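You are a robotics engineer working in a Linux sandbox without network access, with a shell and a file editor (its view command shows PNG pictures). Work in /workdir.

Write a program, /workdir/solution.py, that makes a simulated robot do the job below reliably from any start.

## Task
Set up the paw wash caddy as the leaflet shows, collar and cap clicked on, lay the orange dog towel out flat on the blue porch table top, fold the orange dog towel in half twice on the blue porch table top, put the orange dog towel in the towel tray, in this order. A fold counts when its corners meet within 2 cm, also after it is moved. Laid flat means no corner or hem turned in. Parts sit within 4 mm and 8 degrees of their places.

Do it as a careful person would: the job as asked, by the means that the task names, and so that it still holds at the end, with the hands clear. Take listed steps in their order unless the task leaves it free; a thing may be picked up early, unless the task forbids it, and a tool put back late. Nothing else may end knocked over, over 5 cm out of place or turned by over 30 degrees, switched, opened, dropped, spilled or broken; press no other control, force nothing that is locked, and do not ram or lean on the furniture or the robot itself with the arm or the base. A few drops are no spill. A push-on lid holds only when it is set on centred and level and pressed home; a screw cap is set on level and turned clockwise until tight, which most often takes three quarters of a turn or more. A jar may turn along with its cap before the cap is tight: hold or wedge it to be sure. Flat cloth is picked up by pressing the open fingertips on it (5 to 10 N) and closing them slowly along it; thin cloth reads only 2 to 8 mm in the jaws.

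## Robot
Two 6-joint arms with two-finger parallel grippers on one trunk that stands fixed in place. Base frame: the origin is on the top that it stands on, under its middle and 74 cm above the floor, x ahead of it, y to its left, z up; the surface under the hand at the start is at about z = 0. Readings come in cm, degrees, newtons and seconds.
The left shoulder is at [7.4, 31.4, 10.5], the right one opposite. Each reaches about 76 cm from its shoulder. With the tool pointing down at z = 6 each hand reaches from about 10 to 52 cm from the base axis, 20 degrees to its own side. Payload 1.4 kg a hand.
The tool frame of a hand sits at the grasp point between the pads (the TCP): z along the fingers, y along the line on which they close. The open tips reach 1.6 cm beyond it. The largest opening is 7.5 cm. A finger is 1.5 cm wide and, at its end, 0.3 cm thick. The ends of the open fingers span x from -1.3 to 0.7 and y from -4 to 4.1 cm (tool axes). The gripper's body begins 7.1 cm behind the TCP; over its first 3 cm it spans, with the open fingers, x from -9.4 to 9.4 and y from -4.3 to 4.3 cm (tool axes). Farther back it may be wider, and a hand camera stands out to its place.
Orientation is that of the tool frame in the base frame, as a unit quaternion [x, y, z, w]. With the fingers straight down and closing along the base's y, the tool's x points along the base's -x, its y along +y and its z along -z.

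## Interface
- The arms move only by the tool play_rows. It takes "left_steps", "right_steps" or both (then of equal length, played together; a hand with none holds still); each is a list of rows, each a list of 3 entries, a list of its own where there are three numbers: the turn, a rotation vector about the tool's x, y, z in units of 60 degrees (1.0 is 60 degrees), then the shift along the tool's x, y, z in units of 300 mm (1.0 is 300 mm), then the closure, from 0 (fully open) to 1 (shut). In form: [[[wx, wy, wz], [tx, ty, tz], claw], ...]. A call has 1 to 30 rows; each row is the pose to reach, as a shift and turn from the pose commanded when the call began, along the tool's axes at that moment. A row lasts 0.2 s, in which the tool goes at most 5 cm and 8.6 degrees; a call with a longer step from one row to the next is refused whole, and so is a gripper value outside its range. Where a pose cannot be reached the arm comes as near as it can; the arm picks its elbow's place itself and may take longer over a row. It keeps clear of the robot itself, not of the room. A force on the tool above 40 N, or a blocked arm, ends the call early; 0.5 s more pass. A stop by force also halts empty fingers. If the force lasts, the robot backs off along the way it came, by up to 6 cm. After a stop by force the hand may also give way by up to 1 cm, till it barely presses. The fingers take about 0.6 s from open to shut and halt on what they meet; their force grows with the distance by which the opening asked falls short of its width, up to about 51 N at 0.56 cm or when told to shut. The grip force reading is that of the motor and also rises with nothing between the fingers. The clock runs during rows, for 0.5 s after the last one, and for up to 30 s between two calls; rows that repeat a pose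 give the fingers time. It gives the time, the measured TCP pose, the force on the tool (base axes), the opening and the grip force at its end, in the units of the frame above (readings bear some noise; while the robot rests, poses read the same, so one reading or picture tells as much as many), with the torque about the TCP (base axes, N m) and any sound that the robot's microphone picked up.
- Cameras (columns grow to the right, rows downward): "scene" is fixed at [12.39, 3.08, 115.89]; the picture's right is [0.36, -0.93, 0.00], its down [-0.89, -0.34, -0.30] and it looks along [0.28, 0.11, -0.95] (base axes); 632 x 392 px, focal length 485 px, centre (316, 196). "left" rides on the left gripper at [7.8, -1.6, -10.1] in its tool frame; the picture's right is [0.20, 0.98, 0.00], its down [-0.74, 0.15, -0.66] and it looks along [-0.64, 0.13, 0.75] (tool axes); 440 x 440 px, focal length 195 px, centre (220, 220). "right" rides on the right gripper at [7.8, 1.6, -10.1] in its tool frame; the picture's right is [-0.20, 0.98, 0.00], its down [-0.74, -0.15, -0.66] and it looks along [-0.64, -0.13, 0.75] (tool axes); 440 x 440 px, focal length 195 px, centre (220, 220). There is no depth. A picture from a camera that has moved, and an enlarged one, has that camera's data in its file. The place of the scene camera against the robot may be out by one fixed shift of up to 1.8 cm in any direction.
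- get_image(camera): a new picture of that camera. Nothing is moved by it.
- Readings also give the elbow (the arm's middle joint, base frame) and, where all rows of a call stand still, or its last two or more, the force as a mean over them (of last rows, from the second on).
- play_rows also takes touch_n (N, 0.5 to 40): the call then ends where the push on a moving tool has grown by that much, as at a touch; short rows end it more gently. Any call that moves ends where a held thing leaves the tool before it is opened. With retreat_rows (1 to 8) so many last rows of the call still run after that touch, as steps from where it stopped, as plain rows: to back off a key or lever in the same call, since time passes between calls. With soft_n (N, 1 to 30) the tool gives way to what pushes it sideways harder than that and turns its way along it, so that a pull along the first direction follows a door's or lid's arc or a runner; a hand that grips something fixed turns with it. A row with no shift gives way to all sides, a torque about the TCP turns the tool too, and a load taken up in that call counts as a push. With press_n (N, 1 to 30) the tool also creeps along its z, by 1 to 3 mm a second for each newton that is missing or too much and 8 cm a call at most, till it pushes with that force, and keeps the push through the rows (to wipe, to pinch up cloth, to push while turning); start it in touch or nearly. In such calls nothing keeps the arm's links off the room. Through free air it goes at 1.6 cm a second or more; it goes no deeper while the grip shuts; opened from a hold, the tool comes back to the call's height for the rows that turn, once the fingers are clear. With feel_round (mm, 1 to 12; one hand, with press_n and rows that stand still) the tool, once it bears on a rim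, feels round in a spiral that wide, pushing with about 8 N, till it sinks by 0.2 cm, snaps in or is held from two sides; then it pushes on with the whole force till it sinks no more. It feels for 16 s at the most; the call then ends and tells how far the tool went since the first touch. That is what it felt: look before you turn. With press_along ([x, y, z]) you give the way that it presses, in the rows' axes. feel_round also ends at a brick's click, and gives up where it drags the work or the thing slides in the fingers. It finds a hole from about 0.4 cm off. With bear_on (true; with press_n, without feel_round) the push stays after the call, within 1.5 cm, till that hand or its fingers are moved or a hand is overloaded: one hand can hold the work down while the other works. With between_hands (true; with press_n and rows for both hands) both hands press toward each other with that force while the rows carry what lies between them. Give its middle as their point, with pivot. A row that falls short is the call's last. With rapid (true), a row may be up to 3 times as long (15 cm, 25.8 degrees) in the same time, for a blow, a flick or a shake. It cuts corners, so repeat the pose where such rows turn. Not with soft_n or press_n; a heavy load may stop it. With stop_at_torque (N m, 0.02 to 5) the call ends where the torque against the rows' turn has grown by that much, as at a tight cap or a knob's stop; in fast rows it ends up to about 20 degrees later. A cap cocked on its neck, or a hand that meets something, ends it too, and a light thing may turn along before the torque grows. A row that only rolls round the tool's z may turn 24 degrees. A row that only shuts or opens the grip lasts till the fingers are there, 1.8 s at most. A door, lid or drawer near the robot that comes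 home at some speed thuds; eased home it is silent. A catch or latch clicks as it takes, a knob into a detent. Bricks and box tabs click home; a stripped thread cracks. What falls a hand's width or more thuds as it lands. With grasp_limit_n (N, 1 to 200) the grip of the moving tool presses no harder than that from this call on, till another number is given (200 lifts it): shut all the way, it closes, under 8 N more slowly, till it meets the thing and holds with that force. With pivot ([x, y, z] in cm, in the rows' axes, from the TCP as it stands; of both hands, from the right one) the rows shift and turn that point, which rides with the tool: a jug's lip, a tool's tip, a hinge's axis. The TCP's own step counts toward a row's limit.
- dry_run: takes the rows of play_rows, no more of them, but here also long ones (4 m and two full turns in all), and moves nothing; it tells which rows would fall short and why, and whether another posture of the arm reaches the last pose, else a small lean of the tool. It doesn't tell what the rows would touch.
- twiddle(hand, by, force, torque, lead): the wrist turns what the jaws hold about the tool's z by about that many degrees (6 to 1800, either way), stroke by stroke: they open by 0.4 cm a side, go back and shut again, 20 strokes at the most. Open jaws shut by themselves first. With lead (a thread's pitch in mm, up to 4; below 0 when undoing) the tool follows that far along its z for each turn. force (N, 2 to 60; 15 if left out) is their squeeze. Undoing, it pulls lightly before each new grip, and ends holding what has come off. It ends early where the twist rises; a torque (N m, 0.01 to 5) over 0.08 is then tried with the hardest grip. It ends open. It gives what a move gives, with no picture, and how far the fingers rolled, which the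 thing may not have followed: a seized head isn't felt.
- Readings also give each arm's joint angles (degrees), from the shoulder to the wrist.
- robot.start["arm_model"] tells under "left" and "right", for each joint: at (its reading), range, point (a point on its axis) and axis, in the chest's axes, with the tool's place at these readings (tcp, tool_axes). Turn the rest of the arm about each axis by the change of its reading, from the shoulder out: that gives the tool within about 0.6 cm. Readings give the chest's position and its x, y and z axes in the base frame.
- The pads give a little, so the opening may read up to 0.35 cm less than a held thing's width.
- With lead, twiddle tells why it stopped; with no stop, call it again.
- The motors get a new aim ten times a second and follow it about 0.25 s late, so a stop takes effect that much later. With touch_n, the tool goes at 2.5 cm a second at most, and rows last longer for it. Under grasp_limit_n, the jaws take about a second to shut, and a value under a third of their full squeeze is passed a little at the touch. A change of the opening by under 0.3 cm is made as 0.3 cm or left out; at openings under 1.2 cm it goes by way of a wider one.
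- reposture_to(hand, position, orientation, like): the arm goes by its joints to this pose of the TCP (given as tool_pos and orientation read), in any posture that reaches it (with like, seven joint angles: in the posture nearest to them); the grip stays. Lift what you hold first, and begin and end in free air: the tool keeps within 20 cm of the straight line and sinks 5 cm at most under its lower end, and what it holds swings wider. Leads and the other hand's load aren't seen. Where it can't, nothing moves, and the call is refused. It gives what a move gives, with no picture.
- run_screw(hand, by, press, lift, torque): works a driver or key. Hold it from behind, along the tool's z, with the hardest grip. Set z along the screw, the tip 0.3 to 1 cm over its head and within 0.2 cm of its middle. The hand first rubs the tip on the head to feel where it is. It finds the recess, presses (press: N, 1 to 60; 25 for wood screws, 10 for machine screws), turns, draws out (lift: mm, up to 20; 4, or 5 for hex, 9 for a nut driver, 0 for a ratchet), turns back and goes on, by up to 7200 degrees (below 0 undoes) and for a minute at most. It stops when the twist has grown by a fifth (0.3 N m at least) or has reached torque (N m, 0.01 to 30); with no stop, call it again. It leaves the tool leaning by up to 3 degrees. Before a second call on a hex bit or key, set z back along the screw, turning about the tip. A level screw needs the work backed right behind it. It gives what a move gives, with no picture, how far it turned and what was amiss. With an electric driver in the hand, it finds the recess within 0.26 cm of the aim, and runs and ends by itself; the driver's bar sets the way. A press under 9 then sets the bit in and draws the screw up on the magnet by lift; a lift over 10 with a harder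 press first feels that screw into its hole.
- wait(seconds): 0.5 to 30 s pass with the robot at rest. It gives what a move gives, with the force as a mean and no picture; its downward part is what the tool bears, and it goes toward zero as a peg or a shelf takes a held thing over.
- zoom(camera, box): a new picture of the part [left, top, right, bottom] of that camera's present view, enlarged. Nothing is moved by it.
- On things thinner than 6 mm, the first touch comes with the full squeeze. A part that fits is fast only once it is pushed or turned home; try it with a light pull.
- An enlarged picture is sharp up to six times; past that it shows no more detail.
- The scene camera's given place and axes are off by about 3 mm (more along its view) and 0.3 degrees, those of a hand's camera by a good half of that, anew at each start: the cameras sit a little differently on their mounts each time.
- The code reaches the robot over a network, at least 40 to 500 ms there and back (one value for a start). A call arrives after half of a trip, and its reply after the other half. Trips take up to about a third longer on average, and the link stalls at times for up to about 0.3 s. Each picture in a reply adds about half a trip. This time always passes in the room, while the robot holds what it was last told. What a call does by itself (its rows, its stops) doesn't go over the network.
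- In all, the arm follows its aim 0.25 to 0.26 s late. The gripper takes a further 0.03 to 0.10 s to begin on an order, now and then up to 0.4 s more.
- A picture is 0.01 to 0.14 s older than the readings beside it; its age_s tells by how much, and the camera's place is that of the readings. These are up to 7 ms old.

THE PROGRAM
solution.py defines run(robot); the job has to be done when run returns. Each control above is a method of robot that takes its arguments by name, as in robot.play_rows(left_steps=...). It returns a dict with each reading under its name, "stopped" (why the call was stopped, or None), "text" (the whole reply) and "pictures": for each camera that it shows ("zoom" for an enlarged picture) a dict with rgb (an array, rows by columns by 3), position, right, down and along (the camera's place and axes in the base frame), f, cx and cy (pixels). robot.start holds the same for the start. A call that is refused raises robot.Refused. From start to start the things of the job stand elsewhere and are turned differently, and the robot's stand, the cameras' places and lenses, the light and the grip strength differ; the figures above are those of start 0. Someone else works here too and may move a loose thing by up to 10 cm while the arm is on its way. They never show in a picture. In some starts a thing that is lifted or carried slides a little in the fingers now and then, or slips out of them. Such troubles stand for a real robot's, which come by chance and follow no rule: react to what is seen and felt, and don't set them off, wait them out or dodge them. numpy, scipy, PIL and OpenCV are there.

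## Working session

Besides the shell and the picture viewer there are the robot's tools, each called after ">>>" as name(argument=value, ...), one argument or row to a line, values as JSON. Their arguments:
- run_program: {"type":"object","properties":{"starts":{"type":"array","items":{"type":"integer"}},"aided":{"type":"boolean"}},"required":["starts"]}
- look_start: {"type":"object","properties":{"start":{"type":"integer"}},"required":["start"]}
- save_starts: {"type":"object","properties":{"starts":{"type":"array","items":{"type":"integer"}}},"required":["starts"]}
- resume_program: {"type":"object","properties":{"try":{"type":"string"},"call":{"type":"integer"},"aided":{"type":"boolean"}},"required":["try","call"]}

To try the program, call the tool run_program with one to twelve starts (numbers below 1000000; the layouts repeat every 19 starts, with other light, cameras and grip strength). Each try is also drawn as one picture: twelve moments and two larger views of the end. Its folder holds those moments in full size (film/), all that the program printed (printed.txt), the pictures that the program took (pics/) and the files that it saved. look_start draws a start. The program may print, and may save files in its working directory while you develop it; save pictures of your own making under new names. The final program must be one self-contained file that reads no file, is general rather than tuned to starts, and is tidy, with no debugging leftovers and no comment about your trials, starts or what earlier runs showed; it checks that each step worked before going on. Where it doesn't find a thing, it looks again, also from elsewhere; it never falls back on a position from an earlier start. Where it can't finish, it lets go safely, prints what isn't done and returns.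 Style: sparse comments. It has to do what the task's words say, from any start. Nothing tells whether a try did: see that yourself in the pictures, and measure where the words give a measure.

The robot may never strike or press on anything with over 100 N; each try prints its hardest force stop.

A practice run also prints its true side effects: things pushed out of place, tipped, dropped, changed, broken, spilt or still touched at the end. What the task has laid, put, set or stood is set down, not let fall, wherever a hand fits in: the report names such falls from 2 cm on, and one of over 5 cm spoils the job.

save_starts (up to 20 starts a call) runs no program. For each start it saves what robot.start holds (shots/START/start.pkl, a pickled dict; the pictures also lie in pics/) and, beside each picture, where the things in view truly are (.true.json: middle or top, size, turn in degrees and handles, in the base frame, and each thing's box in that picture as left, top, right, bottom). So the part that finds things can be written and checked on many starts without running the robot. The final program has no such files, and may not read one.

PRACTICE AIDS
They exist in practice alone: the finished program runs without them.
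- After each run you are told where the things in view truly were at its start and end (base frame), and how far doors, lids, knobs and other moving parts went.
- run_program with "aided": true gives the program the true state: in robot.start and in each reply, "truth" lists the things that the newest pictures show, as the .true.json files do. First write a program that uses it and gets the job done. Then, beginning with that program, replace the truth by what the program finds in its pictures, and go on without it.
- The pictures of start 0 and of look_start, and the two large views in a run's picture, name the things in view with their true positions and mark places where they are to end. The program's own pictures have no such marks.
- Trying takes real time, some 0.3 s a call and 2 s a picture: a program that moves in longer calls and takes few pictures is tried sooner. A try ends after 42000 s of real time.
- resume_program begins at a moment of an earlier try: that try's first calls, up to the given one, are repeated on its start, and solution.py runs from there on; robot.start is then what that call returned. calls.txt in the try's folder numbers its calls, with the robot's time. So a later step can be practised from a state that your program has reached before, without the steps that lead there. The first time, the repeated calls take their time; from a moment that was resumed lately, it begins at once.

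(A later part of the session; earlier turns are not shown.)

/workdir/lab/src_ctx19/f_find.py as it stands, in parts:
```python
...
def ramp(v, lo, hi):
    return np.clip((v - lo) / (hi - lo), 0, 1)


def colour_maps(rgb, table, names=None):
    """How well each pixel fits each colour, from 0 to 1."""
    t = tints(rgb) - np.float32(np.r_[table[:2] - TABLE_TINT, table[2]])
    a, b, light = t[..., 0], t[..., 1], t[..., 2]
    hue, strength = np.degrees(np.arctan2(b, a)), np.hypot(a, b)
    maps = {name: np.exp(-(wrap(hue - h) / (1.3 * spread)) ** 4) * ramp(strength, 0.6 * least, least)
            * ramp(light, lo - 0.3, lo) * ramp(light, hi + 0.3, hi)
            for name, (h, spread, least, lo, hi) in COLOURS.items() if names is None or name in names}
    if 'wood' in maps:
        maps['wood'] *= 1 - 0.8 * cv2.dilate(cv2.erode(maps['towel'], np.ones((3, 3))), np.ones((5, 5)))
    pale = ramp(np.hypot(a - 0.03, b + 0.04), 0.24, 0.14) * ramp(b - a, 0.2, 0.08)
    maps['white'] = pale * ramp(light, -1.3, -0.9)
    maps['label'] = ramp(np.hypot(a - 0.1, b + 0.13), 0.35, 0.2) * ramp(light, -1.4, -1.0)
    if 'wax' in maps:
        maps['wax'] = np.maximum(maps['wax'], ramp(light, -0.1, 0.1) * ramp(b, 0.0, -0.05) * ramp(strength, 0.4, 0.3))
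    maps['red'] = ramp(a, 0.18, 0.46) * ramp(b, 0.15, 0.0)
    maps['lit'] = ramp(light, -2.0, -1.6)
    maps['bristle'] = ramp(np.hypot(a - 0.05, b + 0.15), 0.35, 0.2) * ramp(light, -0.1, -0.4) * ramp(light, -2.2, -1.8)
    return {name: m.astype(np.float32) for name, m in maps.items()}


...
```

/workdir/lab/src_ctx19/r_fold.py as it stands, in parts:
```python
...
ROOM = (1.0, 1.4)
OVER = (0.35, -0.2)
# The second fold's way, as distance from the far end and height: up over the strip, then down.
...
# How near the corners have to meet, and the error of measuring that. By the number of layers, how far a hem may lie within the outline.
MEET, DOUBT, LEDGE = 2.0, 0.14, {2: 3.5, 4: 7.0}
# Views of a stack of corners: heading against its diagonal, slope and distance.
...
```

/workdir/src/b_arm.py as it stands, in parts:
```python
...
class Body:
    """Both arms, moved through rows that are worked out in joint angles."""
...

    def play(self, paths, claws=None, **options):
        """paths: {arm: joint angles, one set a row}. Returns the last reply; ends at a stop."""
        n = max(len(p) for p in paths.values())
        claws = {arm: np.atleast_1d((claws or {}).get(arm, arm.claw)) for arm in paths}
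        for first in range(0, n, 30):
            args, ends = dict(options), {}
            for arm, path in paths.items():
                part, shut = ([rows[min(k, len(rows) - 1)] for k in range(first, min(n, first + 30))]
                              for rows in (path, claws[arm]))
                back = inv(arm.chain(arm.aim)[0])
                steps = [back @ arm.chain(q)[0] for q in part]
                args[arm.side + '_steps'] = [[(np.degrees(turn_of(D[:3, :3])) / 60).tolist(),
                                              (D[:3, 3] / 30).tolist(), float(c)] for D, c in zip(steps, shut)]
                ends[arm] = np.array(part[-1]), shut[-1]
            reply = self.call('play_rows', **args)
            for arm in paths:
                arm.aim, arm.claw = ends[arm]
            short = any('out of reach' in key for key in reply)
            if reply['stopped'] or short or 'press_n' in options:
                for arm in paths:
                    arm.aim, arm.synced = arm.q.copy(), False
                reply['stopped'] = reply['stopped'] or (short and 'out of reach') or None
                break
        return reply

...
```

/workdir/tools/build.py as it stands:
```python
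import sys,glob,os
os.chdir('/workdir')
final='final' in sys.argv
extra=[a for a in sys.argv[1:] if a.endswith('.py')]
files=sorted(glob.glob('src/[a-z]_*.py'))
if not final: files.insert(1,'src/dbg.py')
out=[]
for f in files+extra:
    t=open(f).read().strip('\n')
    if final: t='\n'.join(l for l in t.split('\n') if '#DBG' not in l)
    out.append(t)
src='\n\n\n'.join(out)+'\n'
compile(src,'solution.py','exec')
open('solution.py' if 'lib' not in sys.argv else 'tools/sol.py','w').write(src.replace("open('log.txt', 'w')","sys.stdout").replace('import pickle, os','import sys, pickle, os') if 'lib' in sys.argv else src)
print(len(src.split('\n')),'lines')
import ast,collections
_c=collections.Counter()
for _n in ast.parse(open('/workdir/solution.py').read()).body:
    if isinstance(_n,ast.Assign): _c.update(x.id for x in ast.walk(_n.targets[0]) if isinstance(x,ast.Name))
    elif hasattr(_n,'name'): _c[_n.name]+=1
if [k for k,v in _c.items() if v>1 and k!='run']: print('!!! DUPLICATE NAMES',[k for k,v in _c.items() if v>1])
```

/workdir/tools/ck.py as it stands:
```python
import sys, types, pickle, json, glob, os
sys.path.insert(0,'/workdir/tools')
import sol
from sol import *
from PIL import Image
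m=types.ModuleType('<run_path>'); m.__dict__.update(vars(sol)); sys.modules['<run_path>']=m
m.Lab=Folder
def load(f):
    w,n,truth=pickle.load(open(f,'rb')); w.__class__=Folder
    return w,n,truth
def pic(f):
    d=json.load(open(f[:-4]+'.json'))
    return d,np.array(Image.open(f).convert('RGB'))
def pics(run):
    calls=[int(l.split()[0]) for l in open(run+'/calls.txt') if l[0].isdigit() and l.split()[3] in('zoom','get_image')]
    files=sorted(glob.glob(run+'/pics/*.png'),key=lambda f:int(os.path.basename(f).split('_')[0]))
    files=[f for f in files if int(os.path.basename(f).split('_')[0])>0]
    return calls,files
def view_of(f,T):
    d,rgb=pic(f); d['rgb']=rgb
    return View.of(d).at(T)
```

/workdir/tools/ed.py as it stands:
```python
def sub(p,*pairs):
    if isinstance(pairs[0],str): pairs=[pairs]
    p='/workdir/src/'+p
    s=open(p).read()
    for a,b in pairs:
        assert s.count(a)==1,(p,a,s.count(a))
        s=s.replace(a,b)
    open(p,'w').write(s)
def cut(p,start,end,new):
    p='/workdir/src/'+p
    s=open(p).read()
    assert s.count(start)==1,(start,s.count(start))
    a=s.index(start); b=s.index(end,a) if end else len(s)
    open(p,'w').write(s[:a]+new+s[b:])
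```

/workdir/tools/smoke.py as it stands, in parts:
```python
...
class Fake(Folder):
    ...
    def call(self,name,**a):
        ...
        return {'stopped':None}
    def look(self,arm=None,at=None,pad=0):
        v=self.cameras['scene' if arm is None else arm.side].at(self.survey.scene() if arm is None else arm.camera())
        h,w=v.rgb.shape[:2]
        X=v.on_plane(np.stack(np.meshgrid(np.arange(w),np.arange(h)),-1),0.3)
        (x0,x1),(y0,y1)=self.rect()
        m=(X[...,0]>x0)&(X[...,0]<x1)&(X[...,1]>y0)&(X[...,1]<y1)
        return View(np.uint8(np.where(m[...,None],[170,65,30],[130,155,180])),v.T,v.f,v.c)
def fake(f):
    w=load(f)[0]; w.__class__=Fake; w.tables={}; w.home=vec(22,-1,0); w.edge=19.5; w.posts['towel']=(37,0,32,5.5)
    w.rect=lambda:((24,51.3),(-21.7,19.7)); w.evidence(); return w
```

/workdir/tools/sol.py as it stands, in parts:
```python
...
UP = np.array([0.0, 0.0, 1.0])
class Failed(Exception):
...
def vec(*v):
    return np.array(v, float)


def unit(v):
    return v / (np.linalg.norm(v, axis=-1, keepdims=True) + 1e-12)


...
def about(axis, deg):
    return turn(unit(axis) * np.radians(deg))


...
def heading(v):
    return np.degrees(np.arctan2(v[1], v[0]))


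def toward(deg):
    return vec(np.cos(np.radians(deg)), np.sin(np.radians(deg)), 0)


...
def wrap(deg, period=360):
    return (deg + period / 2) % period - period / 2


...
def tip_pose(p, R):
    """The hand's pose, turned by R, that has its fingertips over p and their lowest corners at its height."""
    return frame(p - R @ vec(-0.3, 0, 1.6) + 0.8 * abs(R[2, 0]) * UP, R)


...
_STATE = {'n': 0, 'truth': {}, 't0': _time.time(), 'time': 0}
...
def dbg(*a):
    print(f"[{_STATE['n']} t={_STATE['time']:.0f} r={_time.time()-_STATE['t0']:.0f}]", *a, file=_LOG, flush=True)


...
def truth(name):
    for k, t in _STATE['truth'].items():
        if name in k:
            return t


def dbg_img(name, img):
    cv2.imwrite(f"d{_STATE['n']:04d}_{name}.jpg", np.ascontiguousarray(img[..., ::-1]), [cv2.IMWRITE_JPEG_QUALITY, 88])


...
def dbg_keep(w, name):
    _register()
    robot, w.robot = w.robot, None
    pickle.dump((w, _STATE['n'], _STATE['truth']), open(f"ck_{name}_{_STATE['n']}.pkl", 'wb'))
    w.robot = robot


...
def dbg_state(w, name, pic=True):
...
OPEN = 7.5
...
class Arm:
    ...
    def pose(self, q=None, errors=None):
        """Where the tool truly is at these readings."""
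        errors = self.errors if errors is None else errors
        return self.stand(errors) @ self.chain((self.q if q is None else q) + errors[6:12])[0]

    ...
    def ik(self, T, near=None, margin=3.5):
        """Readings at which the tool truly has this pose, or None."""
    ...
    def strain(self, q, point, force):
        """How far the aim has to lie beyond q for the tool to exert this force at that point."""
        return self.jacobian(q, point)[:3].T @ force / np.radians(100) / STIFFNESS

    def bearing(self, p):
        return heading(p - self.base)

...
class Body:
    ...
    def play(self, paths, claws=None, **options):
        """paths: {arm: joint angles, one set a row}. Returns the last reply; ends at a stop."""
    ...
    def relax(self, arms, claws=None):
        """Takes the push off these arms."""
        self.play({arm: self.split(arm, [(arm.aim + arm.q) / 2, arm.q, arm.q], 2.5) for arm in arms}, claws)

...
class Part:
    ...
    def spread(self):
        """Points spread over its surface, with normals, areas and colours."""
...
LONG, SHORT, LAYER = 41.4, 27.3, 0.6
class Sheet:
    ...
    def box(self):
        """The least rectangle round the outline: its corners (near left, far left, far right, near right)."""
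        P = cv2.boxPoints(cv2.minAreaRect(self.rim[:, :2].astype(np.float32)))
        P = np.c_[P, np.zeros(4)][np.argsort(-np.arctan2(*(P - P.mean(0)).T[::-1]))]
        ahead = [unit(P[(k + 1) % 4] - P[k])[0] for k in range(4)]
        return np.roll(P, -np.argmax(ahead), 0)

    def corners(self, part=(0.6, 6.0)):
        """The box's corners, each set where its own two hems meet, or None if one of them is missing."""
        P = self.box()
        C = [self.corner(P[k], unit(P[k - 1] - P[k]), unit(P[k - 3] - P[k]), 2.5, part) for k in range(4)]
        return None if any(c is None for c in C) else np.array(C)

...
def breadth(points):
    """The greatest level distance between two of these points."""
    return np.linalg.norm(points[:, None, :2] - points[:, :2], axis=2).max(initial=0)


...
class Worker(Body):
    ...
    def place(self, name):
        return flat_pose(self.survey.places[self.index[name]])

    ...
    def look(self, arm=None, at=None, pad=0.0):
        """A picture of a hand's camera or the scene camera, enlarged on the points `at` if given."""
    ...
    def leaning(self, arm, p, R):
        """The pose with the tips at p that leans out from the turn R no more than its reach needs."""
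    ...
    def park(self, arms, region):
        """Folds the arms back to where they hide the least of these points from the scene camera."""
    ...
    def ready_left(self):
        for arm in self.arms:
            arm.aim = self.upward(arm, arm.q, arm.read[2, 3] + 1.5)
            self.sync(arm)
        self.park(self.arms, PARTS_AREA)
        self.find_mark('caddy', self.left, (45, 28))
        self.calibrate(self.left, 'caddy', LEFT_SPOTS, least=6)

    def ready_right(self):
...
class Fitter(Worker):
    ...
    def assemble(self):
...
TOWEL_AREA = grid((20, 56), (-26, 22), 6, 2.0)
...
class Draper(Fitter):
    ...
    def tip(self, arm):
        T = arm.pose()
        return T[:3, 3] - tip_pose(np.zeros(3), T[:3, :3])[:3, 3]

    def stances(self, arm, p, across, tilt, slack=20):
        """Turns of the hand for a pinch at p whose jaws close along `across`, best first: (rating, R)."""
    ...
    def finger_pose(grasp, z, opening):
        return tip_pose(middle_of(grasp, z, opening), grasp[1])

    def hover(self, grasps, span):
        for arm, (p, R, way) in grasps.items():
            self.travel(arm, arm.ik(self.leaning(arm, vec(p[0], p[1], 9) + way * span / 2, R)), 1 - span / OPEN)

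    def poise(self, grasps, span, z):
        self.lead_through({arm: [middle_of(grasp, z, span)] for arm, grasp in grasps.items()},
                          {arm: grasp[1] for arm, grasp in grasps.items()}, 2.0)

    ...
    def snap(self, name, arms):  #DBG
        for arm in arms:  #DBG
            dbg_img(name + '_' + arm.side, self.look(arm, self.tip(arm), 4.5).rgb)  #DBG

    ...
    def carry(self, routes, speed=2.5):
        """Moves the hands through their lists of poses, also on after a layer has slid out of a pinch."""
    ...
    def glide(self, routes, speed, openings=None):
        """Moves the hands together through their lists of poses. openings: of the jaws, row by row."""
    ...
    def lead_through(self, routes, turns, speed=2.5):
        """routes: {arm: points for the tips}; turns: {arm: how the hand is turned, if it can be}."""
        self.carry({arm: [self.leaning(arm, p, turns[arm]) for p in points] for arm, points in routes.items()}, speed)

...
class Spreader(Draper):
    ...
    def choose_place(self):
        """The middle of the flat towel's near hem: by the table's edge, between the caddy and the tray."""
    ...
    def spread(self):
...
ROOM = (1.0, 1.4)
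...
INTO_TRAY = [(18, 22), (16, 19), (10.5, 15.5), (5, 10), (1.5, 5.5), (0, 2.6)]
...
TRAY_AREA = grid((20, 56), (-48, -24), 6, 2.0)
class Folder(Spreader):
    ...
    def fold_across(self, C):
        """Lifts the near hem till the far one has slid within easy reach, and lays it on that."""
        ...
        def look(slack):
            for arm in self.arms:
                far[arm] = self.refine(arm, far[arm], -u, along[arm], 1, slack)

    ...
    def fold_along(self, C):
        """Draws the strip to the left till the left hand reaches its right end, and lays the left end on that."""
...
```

View /workdir/v/m.jpg

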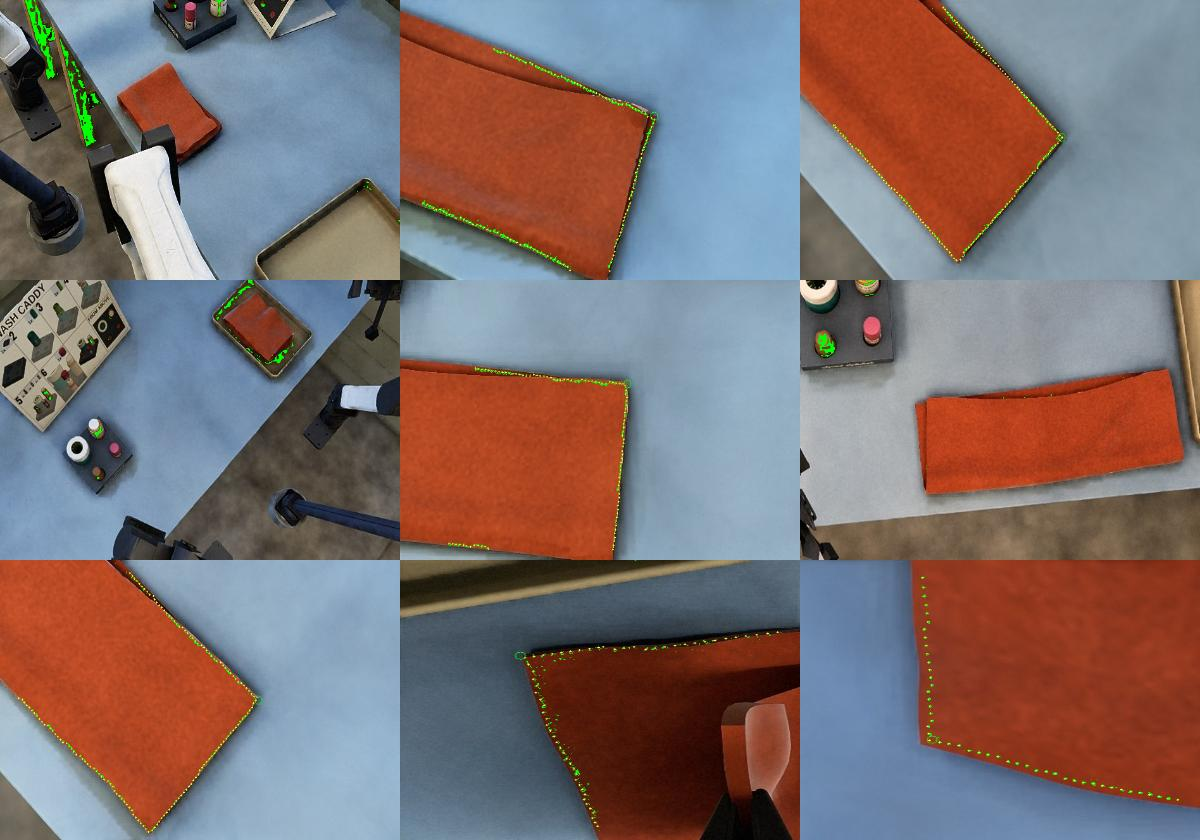

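```bash
cd /workdir && python3 - <<'E'
import sys; sys.path.insert(0,'tools')
from ed import *
sub('f_find.py',("ramp(a, 0.18, 0.46) * ramp(b, 0.15, 0.0)","ramp(a, 0.18, 0.46) * ramp(b, 0.15, 0.0) * ramp(a + 0.85 * b, -0.08, 0.04)"))
E
sed -n 130,563p src/n_fit.py | grep -v '#DBG'
```

```text
            score, seen = rate_all(own, PARTS[name], T[:3, :3], T[:3, 3] + grid((-0.6, 0.6), (-0.6, 0.6), 0.6))
            if seen.min() > 0.5 and score.max() < 0.2:
                return False
        return True

    def seat(self, name):
        """Where a part's foot is to end, and the height at which it enters."""
        base, depth, rim = SEATS[name]
        if base is None:
            return apply(self.caddy, HOLES[name][:2] + (depth,)), rim
        return apply(self.places[base], depth * UP), self.places[base][2, 3] + rim

    @staticmethod
    def span(name):
        return min(OPEN, 2 * PARTS[name].radius + 1.8)

    @staticmethod
    def stance(foot, yaw, lean=0.0):
        """The pose of a part that faces along yaw, with its foot swung ahead by lean."""
        return frame(foot, turn([0, 0, np.radians(yaw)]) @ turn([0, -np.radians(lean), 0]))

    @staticmethod
    def grip_pose(name, pitch):
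        """The hand's pose in the axes of the part; the pads' lowest corners come to lie by its axis."""
        part, t = PARTS[name], np.radians(pitch)
        back = 0.8 * (1.6 * np.sin(t) - 0.5 * np.cos(t))
        return hand_pose(vec(-back, 0, part.grip), 0, pitch)

    def grasps(self, name, foot, grip, lift, ignore, lean=0, margin=6):
        """Ways for the hand to hold a part that stands at `foot`, best first: (rating, yaw)."""
        arm, out = self.left, []
        others = join(NOTHING, *[PARTS[other].balls(T) for other, T in self.places.items() if other not in ignore])
        for swing in range(-100, 101, 10):
            yaw = arm.bearing(foot) + swing
            q = arm.ik(self.stance(foot, yaw) @ grip, margin=margin * (3 if lean > 0 else 1))
            high = None if q is None else arm.ik(self.stance(foot + lift * UP, yaw, lean) @ grip, q, margin=margin - 1)
            if high is not None:
                path = [q, (q + high) / 2, high]
                room = self.clear(arm, path, self.span(name), ignore + ['towel'])
                room = min(room, self.clear(arm, path, self.span(name), ignore) + 1.0)
                hides = hidden(self.cameras['left'].at(arm.camera(q)), foot + PARTS[name].skin[0], others).mean()
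                out.append((min(room, 1.5) - 3 * max(0, 0.5 - room) - 0.006 * abs(swing) - 1.5 * hides, yaw))
        return sorted(out, reverse=True)

    def ways_in(self, name, grip, lean, margin=6):
        foot, rim = self.seat(name)
        base = [SEATS[name][0], 'liner'] if SEATS[name][0] else []
        return self.grasps(name, foot, grip, rim - foot[2] + 2.0, [name] + base, lean, margin)

    def plan(self, name, upended):
        """The pitch and heading of the hand for taking a part, so that it can also set it in, or else tip it over."""
        options = []
        for pitch in range(20, 49, 4):
            take = self.grasps(name, self.places[name][:3, 3], self.grip_pose(name, pitch), 5, [name])
            put = take and self.ways_in(name, self.grip_pose(name, pitch - 2), LEAN.get(name, -11.0))
            if put or take and upended:
                options.append((take[0][0] + (0.15 * pitch if upended else put[0][0] - 0.02 * pitch), pitch, take[0][1]))
        if not options:
            raise Failed(f'the {name} is out of reach')
        return max(options)[1:]

    def fit_loose(self, view, name, T, slack=0.6):
        """A part on the table as it shows near the pose T, and the share of its edges that matched."""
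        spread = (0.05, 1, 1, 8, 0, 0) if T[2, 2] < 0.5 else (1, 1, 0.05, 0, 0, 0)
        return fit_part(view, PARTS[name], T, spread, self.mask(name), slack)[:2]

    def sight_part(self, name, reach=0.0):
        """Looks at a part on the table with the hand's camera. Notes its pose and tells if it is there."""
        part, T = PARTS[name], self.places[name]
        e = self.evidence(self.left, self.ends(name, T), part.radius + 1 + reach)
        for other, place in self.places.items():
            if other != name and np.linalg.norm(place[:2, 3] - e.view.eye[:2]) < np.linalg.norm(T[:2, 3] - e.view.eye[:2]):
                e.explain(PARTS[other], place)
        near = self.ends(name, T).mean(0) * [1, 1, 0] + grid((-reach, reach), (-reach, reach), 0.3)
        if reach and self.lies(name):
            T = search_lying([e], part, near, heading(T[:3, 2]) + vec(-15, 0, 15))[0]
        elif reach:
            T = upright(search_standing([e], part, near)[0])
        T, matched = self.fit_loose(e.view, name, T)
        score = rate_all([e], part, T[:3, :3], T[None, :3, 3])[0][0]
        if matched < (0.3 if score > 0.55 else 0.45) or score < (0.25 if reach else 0.05):
            return False
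        self.note(name, T)
        return True

    def holds(self):
        return bool(self.held) and self.left.claw > 0.9 and self.left.opening > PARTS[self.held[0]].width - 1.0

    def sight_held(self):
        """Fits the held part anew, as it may have slid or swung in the fingers."""
        arm, (name, grip) = self.left, self.held
        part, T = PARTS[name], arm.pose() @ grip
        if not self.holds():
            raise Failed(f'the {name} slipped out of the fingers')
        e = self.evidence(arm, self.ends(name, T), part.radius + 2)
        centre, guesses = apply(T, part.grip * UP), []
        slides = grid((-1.5, 1.5), (-2.4, 2.4), 0.3)[:, [0, 2, 1]]
        for swing in range(-42, 43, 3):
            R = T[:3, :3] @ turn([0, np.radians(swing), 0])
            spots = centre + (slides - part.grip * UP) @ R.T
            score = rate_all([e], part, R, spots)[0] - 0.01 * np.linalg.norm(slides, axis=1) - 0.001 * abs(swing)
            guesses.append((score.max(), frame(spots[score.argmax()], R)))
        mask, slid = self.mask(name), max(guesses, key=lambda g: g[0])[1]
        fits = [fit_part(e.view, part, G, (play, 0.03, play, 0.3, 3, 0), mask, 0.5, self.squash)
                for G, play in ((T, 0.03), (T, 0.4), (slid, 0.4))]
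        now = fits[np.argmax([f[1] for f in fits] - vec(0, 0.06, 0.08))][0]
        self.hold(name, inv(arm.pose()) @ now)

    @staticmethod
    def is_open(view, name, T, end):
        """Tells if that end of a hollow part shows a dark mouth."""
        rim, within = (sample(tones(view.rgb)[..., 2], view.project(apply(T, ring(r, end * PARTS[name].height)[0])))
                       for r in MOUTHS[name])
        return np.median(rim - within) > 0.15

    def sight_lid(self, name):
        """Finds out from near by how a lid has come to rest. Tells if it stands on its head."""
        arm, part = self.left, PARTS[name]
        middle, views = self.ends(name, self.places[name]).mean(0), []
        for swing, slope, far in ((0, 85, 20), (50, 60, 18), (-50, 60, 18), (0, 55, 17), (25, 45, 20), (-25, 45, 20), (0, 55, 26)):
            q = self.close_view(arm, middle, arm.bearing(middle) + swing, slope, far) if len(views) < 3 else None
            if q is not None:
                self.travel(arm, q, 0)
                views.append(self.evidence(arm, middle, part.radius + 4))
        if not views:
            raise Failed(f'the {name} lies out of sight')
        near = middle * [1, 1, 0] + grid((-4, 4), (-4, 4), 0.4)
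        fallen = self.ends(name, search_lying(views, part, near)[0]).mean(0)
        guesses = [upright(search_standing(views, part, near)[0])] + [lying(fallen, yaw, part) for yaw in range(0, 360, 15)]
        fits = [[self.fit_loose(e.view, name, T, 1.2) for e in views] for T in guesses]
        poses = [T for T, _ in max(fits, key=lambda fit: sum(matched for _, matched in fit))]
        self.note(name, poses[-1])
        return not self.lies(name) and np.mean([self.is_open(e.view, name, T, 1) for e, T in zip(views, poses)]) > 0.5

    def sight_end(self, name):
        """Looks at one end of a lying part; of the hollow ones, only that tells which end is the open one."""
        arm, part, T = self.left, PARTS[name], self.places[name]
        options = []
        for end, swing, height in itertools.product((0, 1), (0, 30, -30, 55, -55), (10, 15, 20)):
            centre, out = self.ends(name, T)[end], (2 * end - 1) * T[:3, 2]
            q = arm.ik(hand_pose(centre + height * UP + 0.6 * (height - 13) * out, heading(-out) + swing, 25), margin=5)
            if q is not None and self.clear(arm, [q], OPEN) > 1.5:
                options.append((unit(arm.camera(q)[:3, 3] - centre) @ out - 0.01 * height, end, q))
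        if not options:
            raise Failed(f'the {name} lies out of sight')
        _, end, q = max(options, key=lambda o: o[0])
        self.travel(arm, q, 0)
        if not self.sight_part(name, 1.5):
            raise Failed(f'the {name} was moved')
        T = self.places[name]
        view = self.look(arm, self.ends(name, T)[end], part.radius + 1)
        if name in MOUTHS and self.is_open(view, name, T, end) != (end != (name in LIDS)):
            self.note(name, lying(self.ends(name, T).mean(0), heading(-T[:3, 2]), part))

    def pick_up(self, name):
        """Takes a lying part, if possible with the hand leaning so that it can stand the part up."""
        arm, part = self.left, PARTS[name]
        levels = [0.4 * part.height] if name in LIDS else [min(part.grip, part.height - 1.6), part.height / 2, 1.8]

        def grasp(level, back, pitch, above):
            T = self.places[name]
            tip = apply(T, level * UP) * [1, 1, 0] + (max(0.4, part.radius - 1.3) + above) * UP
            return tip_pose(tip, hand_pose(tip, heading(T[:3, 2]) + back, pitch)[:3, :3])

        self.sight_end(name)
        options = []
        for way in itertools.product(levels, (0, 180), (0, 10, -10, 20, -30, -34, -26, 36)):
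            path = [arm.ik(grasp(*way, above), margin=5) for above in (0, 3)]
            if all(q is not None for q in path):
                room = self.clear(arm, path, self.span(name), [name])
                stands = way[0] == levels[0] and (way[2] > 30 and name in LIDS if way[1] else way[2] < -20)
                options.append((min(room, 0.8) + stands - 0.005 * len(options), way))
        if not options or max(options)[0] < -0.5:
            raise Failed(f'the {name} lies out of reach')
        way = max(options)[1]
        self.travel(arm, self.upward(arm, arm.ik(grasp(*way, 3), margin=2), 2 * part.radius + 4.5), 1 - self.span(name) / OPEN)
        if not self.sight_part(name, 1.0):
            raise Failed(f'the {name} was moved')
        self.move(arm, grasp(*way, 3), grasp(*way, 1), speed=1.5)
        self.arrive(arm, grasp(*way, 0), UP)
        self.close_on(name, self.places[name] @ frame(0, about(UP, way[1])), (0.06, 0.5, 0.5, 4, 0.7))

    def close_on(self, name, T, spread):
        """Grips a part whose pose is about T, and lifts it."""
        arm, part = self.left, PARTS[name]
        self.grip(arm, 0, 1, grasp_limit_n=SQUEEZE.get(name, 40))
        if abs(arm.opening - part.width) > 0.9:
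            raise Failed(f'the fingers missed the {name}')
        view = self.look(arm, self.ends(name, T), part.radius + 1)
        T, matched, self.squash = fit_part(view, part, T, spread + (4 if name in SQUEEZE else 1,), self.mask(name))
        self.hold(name, inv(arm.pose()) @ T)
        self.forget(name)
        self.move(arm, shifted(arm.pose(), 3 * UP), speed=1.5)
        self.sight_held()

    def take(self, name, wary):
        """Takes a part; one that has fallen over is stood up first, a quarter turn at a time."""
        for attempt in range(5):
            upended = name in LIDS and (self.lies(name) or not wary) and self.sight_lid(name)
            if self.lies(name):
                self.pick_up(name)
            else:
                self.take_standing(name, wary, upended)
                if not upended:
                    return
                self.hold(name, self.held[1] @ lying(np.zeros(3), 0, PARTS[name], 180))
            self.set_down()
            wary = False
        raise Failed(f'the {name} could not be stood up')

    def take_standing(self, name, wary, upended):
        arm, part = self.left, PARTS[name]
        pitch, yaw = self.plan(name, upended)

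        def grasp(above=0.0):
            return self.stance(self.places[name][:3, 3] * [1, 1, 0] + above * UP, yaw) @ self.grip_pose(name, pitch)

        above = min(5.0, part.height - part.grip + 3.2)
        self.travel(arm, arm.ik(grasp(above), margin=2), 1 - self.span(name) / OPEN)
        if not self.sight_part(name, 1.5) or wary and not self.undisturbed():
            raise Failed('a part was moved')
        self.move(arm, grasp(above), grasp(1.0), speed=1.5)
        for attempt in range(3):
            self.arrive(arm, grasp(), UP)
            if not self.sight_part(name) and wary:
                raise Failed(f'the {name} was moved')
            off = apply(inv(grasp()), arm.pose()[:3, 3])
            if abs(off[1]) < 0.2 and np.linalg.norm(off) < 0.35:
                break
        self.close_on(name, self.stance(self.places[name][:3, 3], yaw), (0.5, 0.5, 0.06, 0.7, 0.7))

    def aim_at(self, name):
        """One look at the held part and its seat. Gives the seat as the hand's camera has it."""
        arm, base = self.left, SEATS[name][0]
        foot, rim = self.seat(name)
        self.sight_held()
        if base is None:
            view = self.look(arm, self.outline('caddy'), 1)
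            fits = [fit_mark(view, self.marks['caddy'], shifted(self.caddy, d), self.blockers(), (0.6, 0.6, 0.3, 0.5, 0.5, 1))
                    for d in [0] + [0.6 * toward(a) for a in (0, 90, 180, 270)]]
            C, _, matched = fits[np.argmax([f[2] for f in fits] + vec(0.08, 0, 0, 0, 0))]
            seen = apply(C, HOLES[name][:2] + (CADDY_TOP,))
        else:
            view = self.look(arm, self.ends(base, self.places[base]), PARTS[base].radius + 1)
            B, matched, _ = fit_part(view, PARTS[base], self.places[base], (0.5, 0.5, 0.1, 0.3, 0.3, 0), self.mask(base))
            seen = apply(B, SEATS[name][2] * UP)
        if matched < 0.3:
            raise Failed(f'the place for the {name} is not where it was')
        return seen

    def put(self, name):
        arm, part = self.left, PARTS[name]
        foot, rim = self.seat(name)
        mouth, depth = vec(foot[0], foot[1], rim), rim - foot[2]
        for less, margin in ((0, 8), (2, 8), (4, 8), (6, 5), (8, 3)):
            lean = LEAN.get(name, less - 11.0)
            ways = self.ways_in(name, inv(self.held[1]), lean, min(margin, 5) if name in LIDS else margin)
            if ways:
                break
        else:
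            self.set_down()
            raise Failed(f'the place for the {name} is out of reach')
        yaw = ways[0][1]
        ahead = toward(yaw)

        def tool(height, forward=0.0, lean=0.0):
            """The hand's pose for the part's foot at this height over the mouth, its foot swung ahead by lean."""
            return self.stance(mouth + height * UP + forward * ahead, yaw, lean) @ inv(self.held[1])

        def offset():
            off = (arm.pose() @ self.held[1])[:3, 3] - mouth
            return vec(off @ ahead, off @ np.cross(UP, ahead), off[2])

        dip = part.radius * np.sin(np.radians(abs(lean)))
        start = 1.2 * (name == 'collar') + 0.7 + dip
        self.travel(arm, arm.ik(tool(start + 1.2, -0.15, lean), margin=2))
        mouth = self.aim_at(name)
        self.heard = ''
        for attempt, aside in enumerate((0, 0, 0.12, -0.12)):
            behind, beyond = -BEHIND.get(name, 0.15) - 0.12 * attempt, 0.15 * (attempt + 1)
            for _ in range(4):
                self.arrive(arm, tool(start, behind, lean), UP)
                mouth = self.aim_at(name) + aside * np.cross(UP, ahead)
                if abs(offset()[0] - behind) < 0.15 and abs(offset()[1]) < 0.1:
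                    break
            inside = min(1.5, depth - 0.2)
            for T in (tool(-0.1 if name == 'cap' else dip, behind, lean), tool(-dip - 0.2, beyond, lean),
                      tool(-inside, 0.7 * beyond, 0.3 * lean * (name not in LIDS))):
                self.move(arm, T, speed=0.6)
            self.sight_held()
            if offset()[2] < -0.55 * inside:
                break
            self.move(arm, shifted(arm.pose(), (start + 0.5 - offset()[2]) * UP), speed=1.0)
        else:
            raise Failed(f'the {name} does not go in')
        low = -depth - 0.2 + 1.3 * (name == 'liner')
        self.move(arm, tool(max(low, -inside - 1)), tool(low), speed=0.8)
        self.sight_held()
        if offset()[2] > low + 1.3:
            raise Failed(f'the {name} does not go all the way in')
        if name in LIDS:
            self.press(mouth)
        self.filled.append(name)
        self.release(upright(foot))
        for attempt in range(3):
            view = self.look(arm, self.ends(name, self.places[name]), part.radius + 1)
            S, matched, _ = fit_part(view, part, self.places[name], (0.4, 0.4, 0.4, 2, 2, 0), self.mask(name))
            if matched > 0.25:
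                return
            self.follow(arm, [self.upward(arm, arm.q, arm.pose()[2, 3] + 2)])
        self.filled.remove(name)
        raise Failed(f'the {name} is not seen in its place')

    def press(self, point):
        """Presses straight down at a point, ever harder, till something clicks."""
        arm = self.left
        T, rest, trim = arm.pose(), arm.aim.copy(), 0
        for force in range(4, 41, 4):
            now = arm.pose()
            off = np.r_[(T[:3, 3] - now[:3, 3]) * [1, 1, 0], np.degrees(turn_of(T[:3, :3] @ now[:3, :3].T))]
            trim = trim + 0.5 * np.linalg.solve(arm.jacobian(arm.q, now[:3, 3]), off)
            aim = rest + trim + arm.strain(arm.q, point, -force * UP)
            reply = self.play({arm: self.split(arm, [aim], 1.0)})
            if 'snap' in self.heard or 'click' in self.heard or reply['stopped']:
                break
        self.relax([arm])
        if 'snap' not in self.heard and 'click' not in self.heard:
            raise Failed(f'the {self.held[0]} did not click on')

    def set_down(self):
        """Stands the held part on a free spot of the table; if the hand can't, it lays it across its reach.
        A lid may be let go aslant, as it settles by itself."""
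        arm, (name, grip) = self.left, self.held
        part, spots = PARTS[name], grid((26, 41), (14, 56), 3)
        posts = np.vstack([post for key, post in self.posts.items() if key != 'unknown'])
        room = (np.hypot(*(spots[:, None, :2] - posts[:, :2]).T).T - posts[:, 2]).min(1)
        centres, radii = hand_balls(arm, arm.opening)
        options = []
        for rest, slant in itertools.product((0, 90, -90, 180), (0, 12, -12, 24, -24) if name in LIDS else (0,)):
            low = apply(lying(spots[0], 0, part, rest + slant) @ inv(grip), centres)[:, 2] - radii
            if (low < np.interp(centres[:, 2], [-6, 0], [0.6, 0])).any() or rest and abs(slant) > 12:
                continue
            for k, swing in itertools.product(np.argsort(-room)[:12], range(-105, 106, 15)):
                T, settled = (lying(spots[k], arm.bearing(spots[k]) + swing, part, tipped) for tipped in (rest + slant, rest))
                path = [arm.ik(shifted(T, z * UP) @ inv(grip), margin=5) for z in (0, 6)]
                if all(q is not None for q in path):
                    gain = {0: 5, 180: -12}.get(rest, -0.1 * abs(abs(swing) - 90) * (name not in LIDS)) - 0.02 * abs(slant)
                    options.append((gain + min(3, self.clear(arm, path, self.span(name), ['unknown'])) * 3 + 0.2 * min(room[k], 9)
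                                    - 0.005 * abs(swing), T, settled))
        if not options:
            raise Failed(f'there is no room to set the {name} down')
        _, T, settled = max(options, key=lambda o: o[0])
        self.travel(arm, arm.ik(shifted(T, 4 * UP) @ inv(grip)))
        for z in (1.5, -0.1):
            self.sight_held()
            self.move(arm, shifted(T, z * UP) @ inv(self.held[1]), speed=0.8)
        self.release(settled)

    def release(self, T):
        """Lets go of the held part, whose pose is about T, and lifts the hand off it."""
        arm, (name, grip) = self.left, self.held
        part = PARTS[name]
        self.note(name, frame(np.r_[(arm.pose() @ grip)[:2, 3], T[2, 3]], T[:3, :3]))
        self.grip(arm, self.span(name), 3)
        self.hold(None, None)
        self.move(arm, shifted(arm.pose(), (3 + (part.radius if self.lies(name) else part.height - part.grip)) * UP), speed=1.5)

    def recover(self):
        """Lifts the hand clear and finds out anew where things are."""
        arm = self.left
        if not arm.synced:
            self.sync(arm)
        if not self.holds():
            self.hold(None, None)
            self.grip(arm, min(OPEN, max(arm.opening + 1.5, 4)))
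        self.follow(arm, [self.upward(arm, arm.q, h) for h in np.linspace(arm.pose()[2, 3], 19, 8)], 2.0)
        self.posts['unknown'] = PARTS_BLANKET
        self.park([arm], PARTS_AREA)
        if self.moved('caddy'):
            self.fence_caddy()
        if self.held:
            del self.posts['unknown']
        else:
            self.scan(True)

    def assemble(self):
        self.scan()
        for name in PARTS:
            for attempt in range(10):
                try:
                    if attempt:
                        self.recover()
                    if self.held and attempt % 3 == 2:
                        self.set_down()
                    if not self.held:
                        self.take(name, attempt == 0)
                    self.put(name)
                    break
                except Failed as why:
                    print(f'Fitting the {name} goes on after this:', why)
                    if name in self.filled:
                        break
                    if attempt == 9:
                        raise
```

```bash
cd /workdir && cat > lab/pleat.py <<'E'
LAB = open('lab.txt', 'w')
RNG = np.random.default_rng(os.getpid() + int(_time.time()))
LIMIT = 4200
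KINDS = dict(X=(135, 4.3, 4.3, .5), U=(90, 5.5, 2.6, .5), V=(0, 2.6, 5.5, 0), D=(40, 4.2, 5.0, 0))


class Lab(Folder):
    def true(self):
        return np.array(truth('dog towel')['own_corners'])[self.order] + self.off

    def slide_jaws(self, arm, mid, way, R, widths, share, top):
        """The inner tip lies `way` from mid when the jaws are 7.3 wide; it goes `share` of the stroke."""
        q = [arm.ik(tip_pose(mid + (0.5 - share) * (7.3 - max(w, 1.5)) * way + top * UP, R), arm.q, -3) for w in widths]
        if any(x is None for x in q):
            raise Failed('no reach for the pleat')
        rows, done = [arm.aim + x - q[0] for x in q + 2 * q[-1:]], 1
        for lead_in in (0, 3, 3):
            todo = [*np.linspace(arm.aim, rows[done], lead_in + 2)[1:-1], *rows[done:]]
            w = np.r_[[widths[done]] * lead_in, widths[done:]]
            if 'left the tool' not in (self.play({arm: todo}, {arm: 1 - w / OPEN})['stopped'] or ''):
                break
            done = int(np.clip(np.sum((widths - arm.opening) * (widths[0] - widths[-1]) > 0), 1, len(widths) - 1))

    def trial(self, c, v, floor, P, rec):
        arm, u = self.right, np.cross(v, UP)
        slant, a, b, share = KINDS[P['kind']]
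        mid, way, span = c - a * u + b * v, about(UP, slant) @ v, 7.3
        tray = self.place('tray')
        swing = wrap((90 if floor else heading(tray[:3, 0] * np.sign(tray[0, 0]))) - heading(v))
        S, trail = about(UP, swing), unit(LONG / 4 * v - SHORT / 4 * u + a * u - b * v)
        goal = (self.home + vec(12, 3, 0) if floor else tray[:3, 3] * [1, 1, 0]) + S @ (
            mid + (0.5 - share) * 5.8 * way - c + (ROOM[1] - LONG / 4) * v + (SHORT / 4 - ROOM[0]) * u)
        options = [o for o in self.stances(arm, mid, -way, 0, 0) if abs(wrap(heading(-S @ o[1][:, 0]) - arm.bearing(goal))) < 100]
        if not options:
            rec['fail'] = 'no stance'
            return floor
        R = options[0][1]
        grasps = {arm: (mid + span / 2 * way, R, -way)}
        self.hover(grasps, span)
        self.poise(grasps, span, 4 + floor)
        self.glide({arm: [self.finger_pose(grasps[arm], 1.1 + floor, span)]}, 0.7)
        push = arm.strain(arm.q, self.tip(arm), -P['force'] * UP)
        self.play({arm: [arm.aim + t * push for t in (0.3, 0.6, 1)]})
        rec['pressed'] = (np.array([-u, v, UP]) @ (self.tip(arm) - c) - [0, 0, floor]).tolist()
        self.slide_jaws(arm, mid, way, R, np.linspace(span, 0, 11), share, 1.2)
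        self.relax([arm], {arm: 1})
        rec['grip'] = arm.opening
        self.snap('shut' + P['kind'], [arm])
        rec['shut'] = self.true().tolist()
        turns = {arm: R}
        if arm.opening > 1.27:
            p = self.tip(arm) * [1, 1, 0]
            here, there = p + 6 * trail + 23 * UP, goal + 16 * S @ trail + 23 * UP
            self.lead_through({arm: [p + 5 * UP, p + 2 * trail + 13 * UP, here]}, turns, 1.5)
            rec['hang'] = arm.opening
            dbg_img('hang' + P['kind'], self.look(None, self.tip(arm) - 8 * UP, 20).rgb)
            self.carry({arm: [self.leaning(arm, here + t * (there - here), about(UP, t * swing) @ R) for t in (0.25, 0.5, 0.75, 1)]}, 2.0)
            floor, R, way = 0.4 - floor, S @ R, S @ way
            turns = {arm: R}
            self.lead_through({arm: [goal + d * S @ trail + (h - 0.4 + floor) * UP for d, h in INTO_TRAY[1:]]}, turns, 1.2)
            rec['swing'] = swing
            rec['down'] = self.true().tolist()
            self.snap('down' + P['kind'], [arm])
        if P['press'] or 'swing' not in rec:
            self.lead_through({arm: [self.tip(arm) * [1, 1, 0] + (1.3 + floor) * UP]}, turns, 0.7)
            push = arm.strain(arm.q, self.tip(arm), -4 * UP)
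            self.play({arm: [arm.aim + t * push for t in (0.5, 1)]})
        self.slide_jaws(arm, self.tip(arm) * [1, 1, 0] - (0.5 - share) * 5.8 * way, way, arm.pose()[:3, :3], np.linspace(0.5, span, 9), share, 1.2)
        self.lead_through({arm: [self.tip(arm) + z * UP for z in (3, 8)]}, turns, 2.0)
        rec['after'] = self.true().tolist()
        rec['top'] = truth('dog towel')['top_z'] - floor
        dbg_img('left' + P['kind'], self.look(arm, self.tip(arm) * [1, 1, 0], 8).rgb)
        return floor

    def choose(self):
        return dict(kind=str(RNG.choice(list('XXUVD'))), force=int(RNG.choice([8, 14, 20])), press=int(RNG.random() < .6))

    def put_towel_away(self):
        self.choose_place()
        for cycle in range(20):
            sheet = self.spread()
            dbg_state(self, 'flat'); dbg_keep(self, 'flat')
            c = np.array(truth('dog towel')['own_corners'])
            self.order = [int(np.argmax((c - c.mean(0))[:, :2] @ d)) for d in ([-1, 1], [1, 1], [1, -1], [-1, -1])]
            self.off = (sheet.corners().mean(0) - c.mean(0)) * [1, 1, 0]
            try:
                self.fold_across(sheet.corners())
                sheet = self.see_towel(2)
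                dbg_state(self, 'half')
                C, t = sheet.corners(), self.true() * [1, 1, 0]
                if C is None or max(breadth(t[:2]), breadth(t[2:])) > 3:
                    raise Failed('bad half')
                C[1], C[2] = t[:2].mean(0), t[2:].mean(0)
                self.fold_along(C)
                floor = 0
                for n in range(14):
                    sheet = self.see_towel(4, TRAY_AREA if floor else TOWEL_AREA)
                    if not n:
                        dbg_state(self, 'quarter'); dbg_keep(self, 'quarter')
                    t, B = self.true(), sheet.box()
                    if breadth(t) > 3.4 or not .85 < sheet.area / (LONG * SHORT / 4) < 1.2 or _time.time() - _STATE['t0'] > LIMIT + 300:
                        raise Failed('bad stack')
                    c = t.mean(0) * [1, 1, 0]
                    k = np.argmin(np.linalg.norm(B - c, axis=1))
                    v = unit(max((B[k - 1] - B[k], B[k - 3] - B[k]), key=np.linalg.norm))
                    P = self.choose()
                    rec = dict(P, call=_STATE['n'], cycle=cycle, n=n, floor=floor, v=heading(v), before=t.tolist())
                    try:
                        floor = self.trial(c, v, floor, P, rec)
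                    except Failed as why:
                        rec['fail'] = str(why)
                        raise
                    finally:
                        print(json.dumps(rec), file=LAB, flush=True)
            except Failed as why:
                dbg('FAILED', why)

    def see_towel(self, *a, **k):
        if not a and (_time.time() - _STATE['t0'] > LIMIT - 200 or os.path.exists('/tmp/stop')):
            raise RuntimeError('lab time is up')
        return super().see_towel(*a, **k)


def run(robot):
    worker = Lab(robot)
    try:
        worker.ready_left()
        worker.assemble()
        worker.ready_right()
        worker.put_towel_away()
    except Exception as why:
        print('Stopped:', why)
        import traceback; dbg('STOPPED', traceback.format_exc())
E
python3 tools/build.py lib lab/pleat.py && cat > /tmp/sm2.py <<'E'
import sys; sys.path.insert(0,'/workdir/tools')
from smoke import *
import sol
class FL(Fake, sol.Lab): pass
w=fake('/workdir/runs/145_start164/ck_flat_370.pkl'); w.__class__=FL
sol._STATE['truth']={'dog towel':dict(own_corners=np.zeros((4,3)),top_z=2)}
w.order=[0,1,2,3]; w.off=0; w.cloth=1.5
sol.dbg=lambda *a:None
for kind in 'XUVD':
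  for c,v,floor in ((vec(38,1,0),toward(90),0),(vec(41,2,0),toward(97),0),(vec(31,-41,0),toward(0),.4)):
    rec={}
    w.park(w.arms,TOWEL_AREA)
    try: f=w.trial(c,v,floor,dict(kind=kind,force=20,press=1),rec); print(kind,floor,f,rec.get('fail'),rec.get('pressed'),w.right.q.round())
    except Failed as e: print(kind,floor,'FAILED',e); w.right.claw=0
E
cd /tmp && python3 /tmp/sm2.py
```

```text
3135 lines
!!! DUPLICATE NAMES ['Folder']
X 0 0.4 None [4.185211799327043, 3.9213835187783963, 0.0744565670716768] [ -3.  25. 100.  57.  89. -48.]
X 0 0.4 None [4.462117391372651, 4.124345338310105, -0.0273575498152292] [ -2.  28.  96.  59.  89. -47.]
X 0.4 0.0 None [4.24218129196877, 4.0506192722203735, 0.3387030329256012] [ 53.  39.  79.  65.  89. -82.]
U 0 0.4 None [5.7832316053467, 2.655655410936879, 0.6644094721141909] [ -8.  22. 104.  56.  90.  -8.]
U 0 0.4 None [5.788525418800982, 2.6943011385118822, 0.6293361445595334] [ -8.  22. 104.  56.  90.  -8.]
U 0.4 0.0 None [5.821746132428686, 2.3690114917835743, 0.3376854464355902] [ 50.  43.  72.  67.  88. -40.]Traceback (most recent call last):
  File "/tmp/sm2.py", line 13, in <module>
    try: f=w.trial(c,v,floor,dict(kind=kind,force=20,press=1),rec); print(kind,floor,f,rec.get('fail'),rec.get('pressed'),w.right.q.round())
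           ~~~~~~~^^^^^^^^^^^^^^^^^^^^^^^^^^^^^^^^^^^^^^^^^^^^^^^^
  File "/workdir/tools/sol.py", line 3041, in trial
    self.poise(grasps, span, 4 + floor)
    ~~~~~~~~~~^^^^^^^^^^^^^^^^^^^^^^^^^
  File "/workdir/tools/sol.py", line 2308, in poise
    self.lead_through({arm: [middle_of(grasp, z, span)] for arm, grasp in grasps.items()},
    ~~~~~~~~~~~~~~~~~^^^^^^^^^^^^^^^^^^^^^^^^^^^^^^^^^^^^^^^^^^^^^^^^^^^^^^^^^^^^^^^^^^^^^
                      {arm: grasp[1] for arm, grasp in grasps.items()}, 2.0)
                      ^^^^^^^^^^^^^^^^^^^^^^^^^^^^^^^^^^^^^^^^^^^^^^^^^^^^^^
  File "/workdir/tools/sol.py", line 2412, in lead_through
    self.carry({arm: [self.leaning(arm, p, turns[arm]) for p in points] for arm, points in routes.items()}, speed)
    ~~~~~~~~~~^^^^^^^^^^^^^^^^^^^^^^^^^^^^^^^^^^^^^^^^^^^^^^^^^^^^^^^^^^^^^^^^^^^^^^^^^^^^^^^^^^^^^^^^^^^^^^^^^^^^
  File "/workdir/tools/sol.py", line 2373, in carry
    stopped = self.glide(routes, speed)['stopped']
              ~~~~~~~~~~^^^^^^^^^^^^^^^
  File "/workdir/tools/sol.py", line 2406, in glide
    return self.play(rows)
           ~~~~~~~~~^^^^^^
  File "/workdir/tools/sol.py", line 524, in play
    reply = self.call('play_rows', **args)
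  File "/workdir/tools/smoke.py", line 16, in call
    assert d[0]<5 and d[1]<8.6,d
           ^^^^^^^^^^^^^^^^^^^
AssertionError: (np.float64(7.56927506780057), np.float64(4.717920330461945))
```

```bash
cd /workdir && grep -h -B3 "refused" runs/145_start165/log.txt runs/143_start143/log.txt | cut -c1-260 | head -24
python3 - <<'E'
import re
t=open('/workdir/tools/smoke.py').read()
if 'def play' not in t:
    t=t.replace("    def look(self","    def play(self,*a,**k):\n        r=Body.play(self,*a,**k); self.call('x'); return r\n    def look(self")
    open('/workdir/tools/smoke.py','w').write(t)
E
cd /tmp && python3 /tmp/sm2.py
```

```text
[1050 t=2516 r=3354] pressed [-0.25  0.06  0.18 14.9 ]
[1050 t=2516 r=3354] share 1
[1051 t=2519 r=3362] shut [ 0.2  -0.4   0.17  0.49  8.6 ]
[1051 t=2519 r=3363] FAILED play_rows was refused: row 1 steps farther than a row can; nothing moved
--
[509 t=949 r=2557] pair 3.0 [23.95 16.9   0.  ] [52.6 11.5  0. ] 29.154459350157797 outward
[509 t=949 r=2557] travel left [26.97 15.72 10.6 ] height None room 3.4 2.0
[510 t=958 r=2563] travel right [49.42  8.49 10.59] height None room 3.5 2.0
[510 t=958 r=2563] FAILED play_rows was refused: row 24 steps farther than a row can; nothing moved
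[510 t=958 r=2563] travel left [10.4  46.41 22.  ] height None room 3.6 2.0
[511 t=962 r=2567] travel right [  1.83 -53.65  22.  ] height None room 4.2 2.0
[511 t=962 r=2568] FAILED play_rows was refused: row 1 steps farther than a row can; nothing moved
X 0 0.4 None [7.27660365654339, 2.8586619469693693, -4.66405434578496] [ -6.  10.  98.  71.  90. -52.]
X 0 0.4 None [7.684772728121444, 3.0293468855271746, -5.0936381139194165] [ -6.  10.  98.  71.  90. -52.]
X 0.4 0.0 None [5.794879065298844, 3.075061886227978, -2.9575185322373954] [ 48.  27.  77.  75.  90. -88.]
U 0 0.4 None [7.089741721505074, 2.220453022787074, -4.178468804895315] [-10.  10.  98.  71.  90. -11.]
U 0 0.4 None [7.406657997366531, 2.429182745184497, -6.060488087126394] [-10.  10.  98.  71.  90. -11.]
U 0.4 0.0 None [5.9796518007002675, 2.238970508423975, -2.659062733898462] [ 45.  30.  72.  77.  90. -45.]
V 0 0.4 None [4.310168211742564, 2.9133986682191364, -4.771972269562175] [-18.   8. 100.  69.  97.  71.]
V 0 0.4 None [6.2980432967900475, 2.4638303529732264, -5.256537363814023] [-13.   6. 102.  68. 105.  75.]
V 0.4 0.0 None [3.7596880484732793, 2.2593010559409876, -3.0107473722579767] [ 42.  26.  75.  66. 100.  41.]
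D 0 0.4 None [6.175467174294013, 2.72064338984198, -4.411107111846852] [-15.   6. 102.  65.  94.  34.]
D 0 0.4 None [6.50042049155782, 3.1633728236175784, -4.817092346867343] [-15.   6. 102.  65.  94.  34.]
D 0.4 0.0 None [4.55777976128924, 2.290743592134554, -2.8072637333805512] [42. 30. 72. 69. 89.  1.]
```

```bash
cd /workdir && python3 - <<'E'
import sys; sys.path.insert(0,'tools')
from ed import *
sub('r_fold.py',("OVER = (0.35, -0.2)","OVER = (0.55, 0.25)"),("{2: 3.5, 4: 7.0}","{2: 6.0, 4: 7.0}"))
E
rm -f /tmp/stop; python3 tools/build.py lab/pleat.py
```

```text
3135 lines
```

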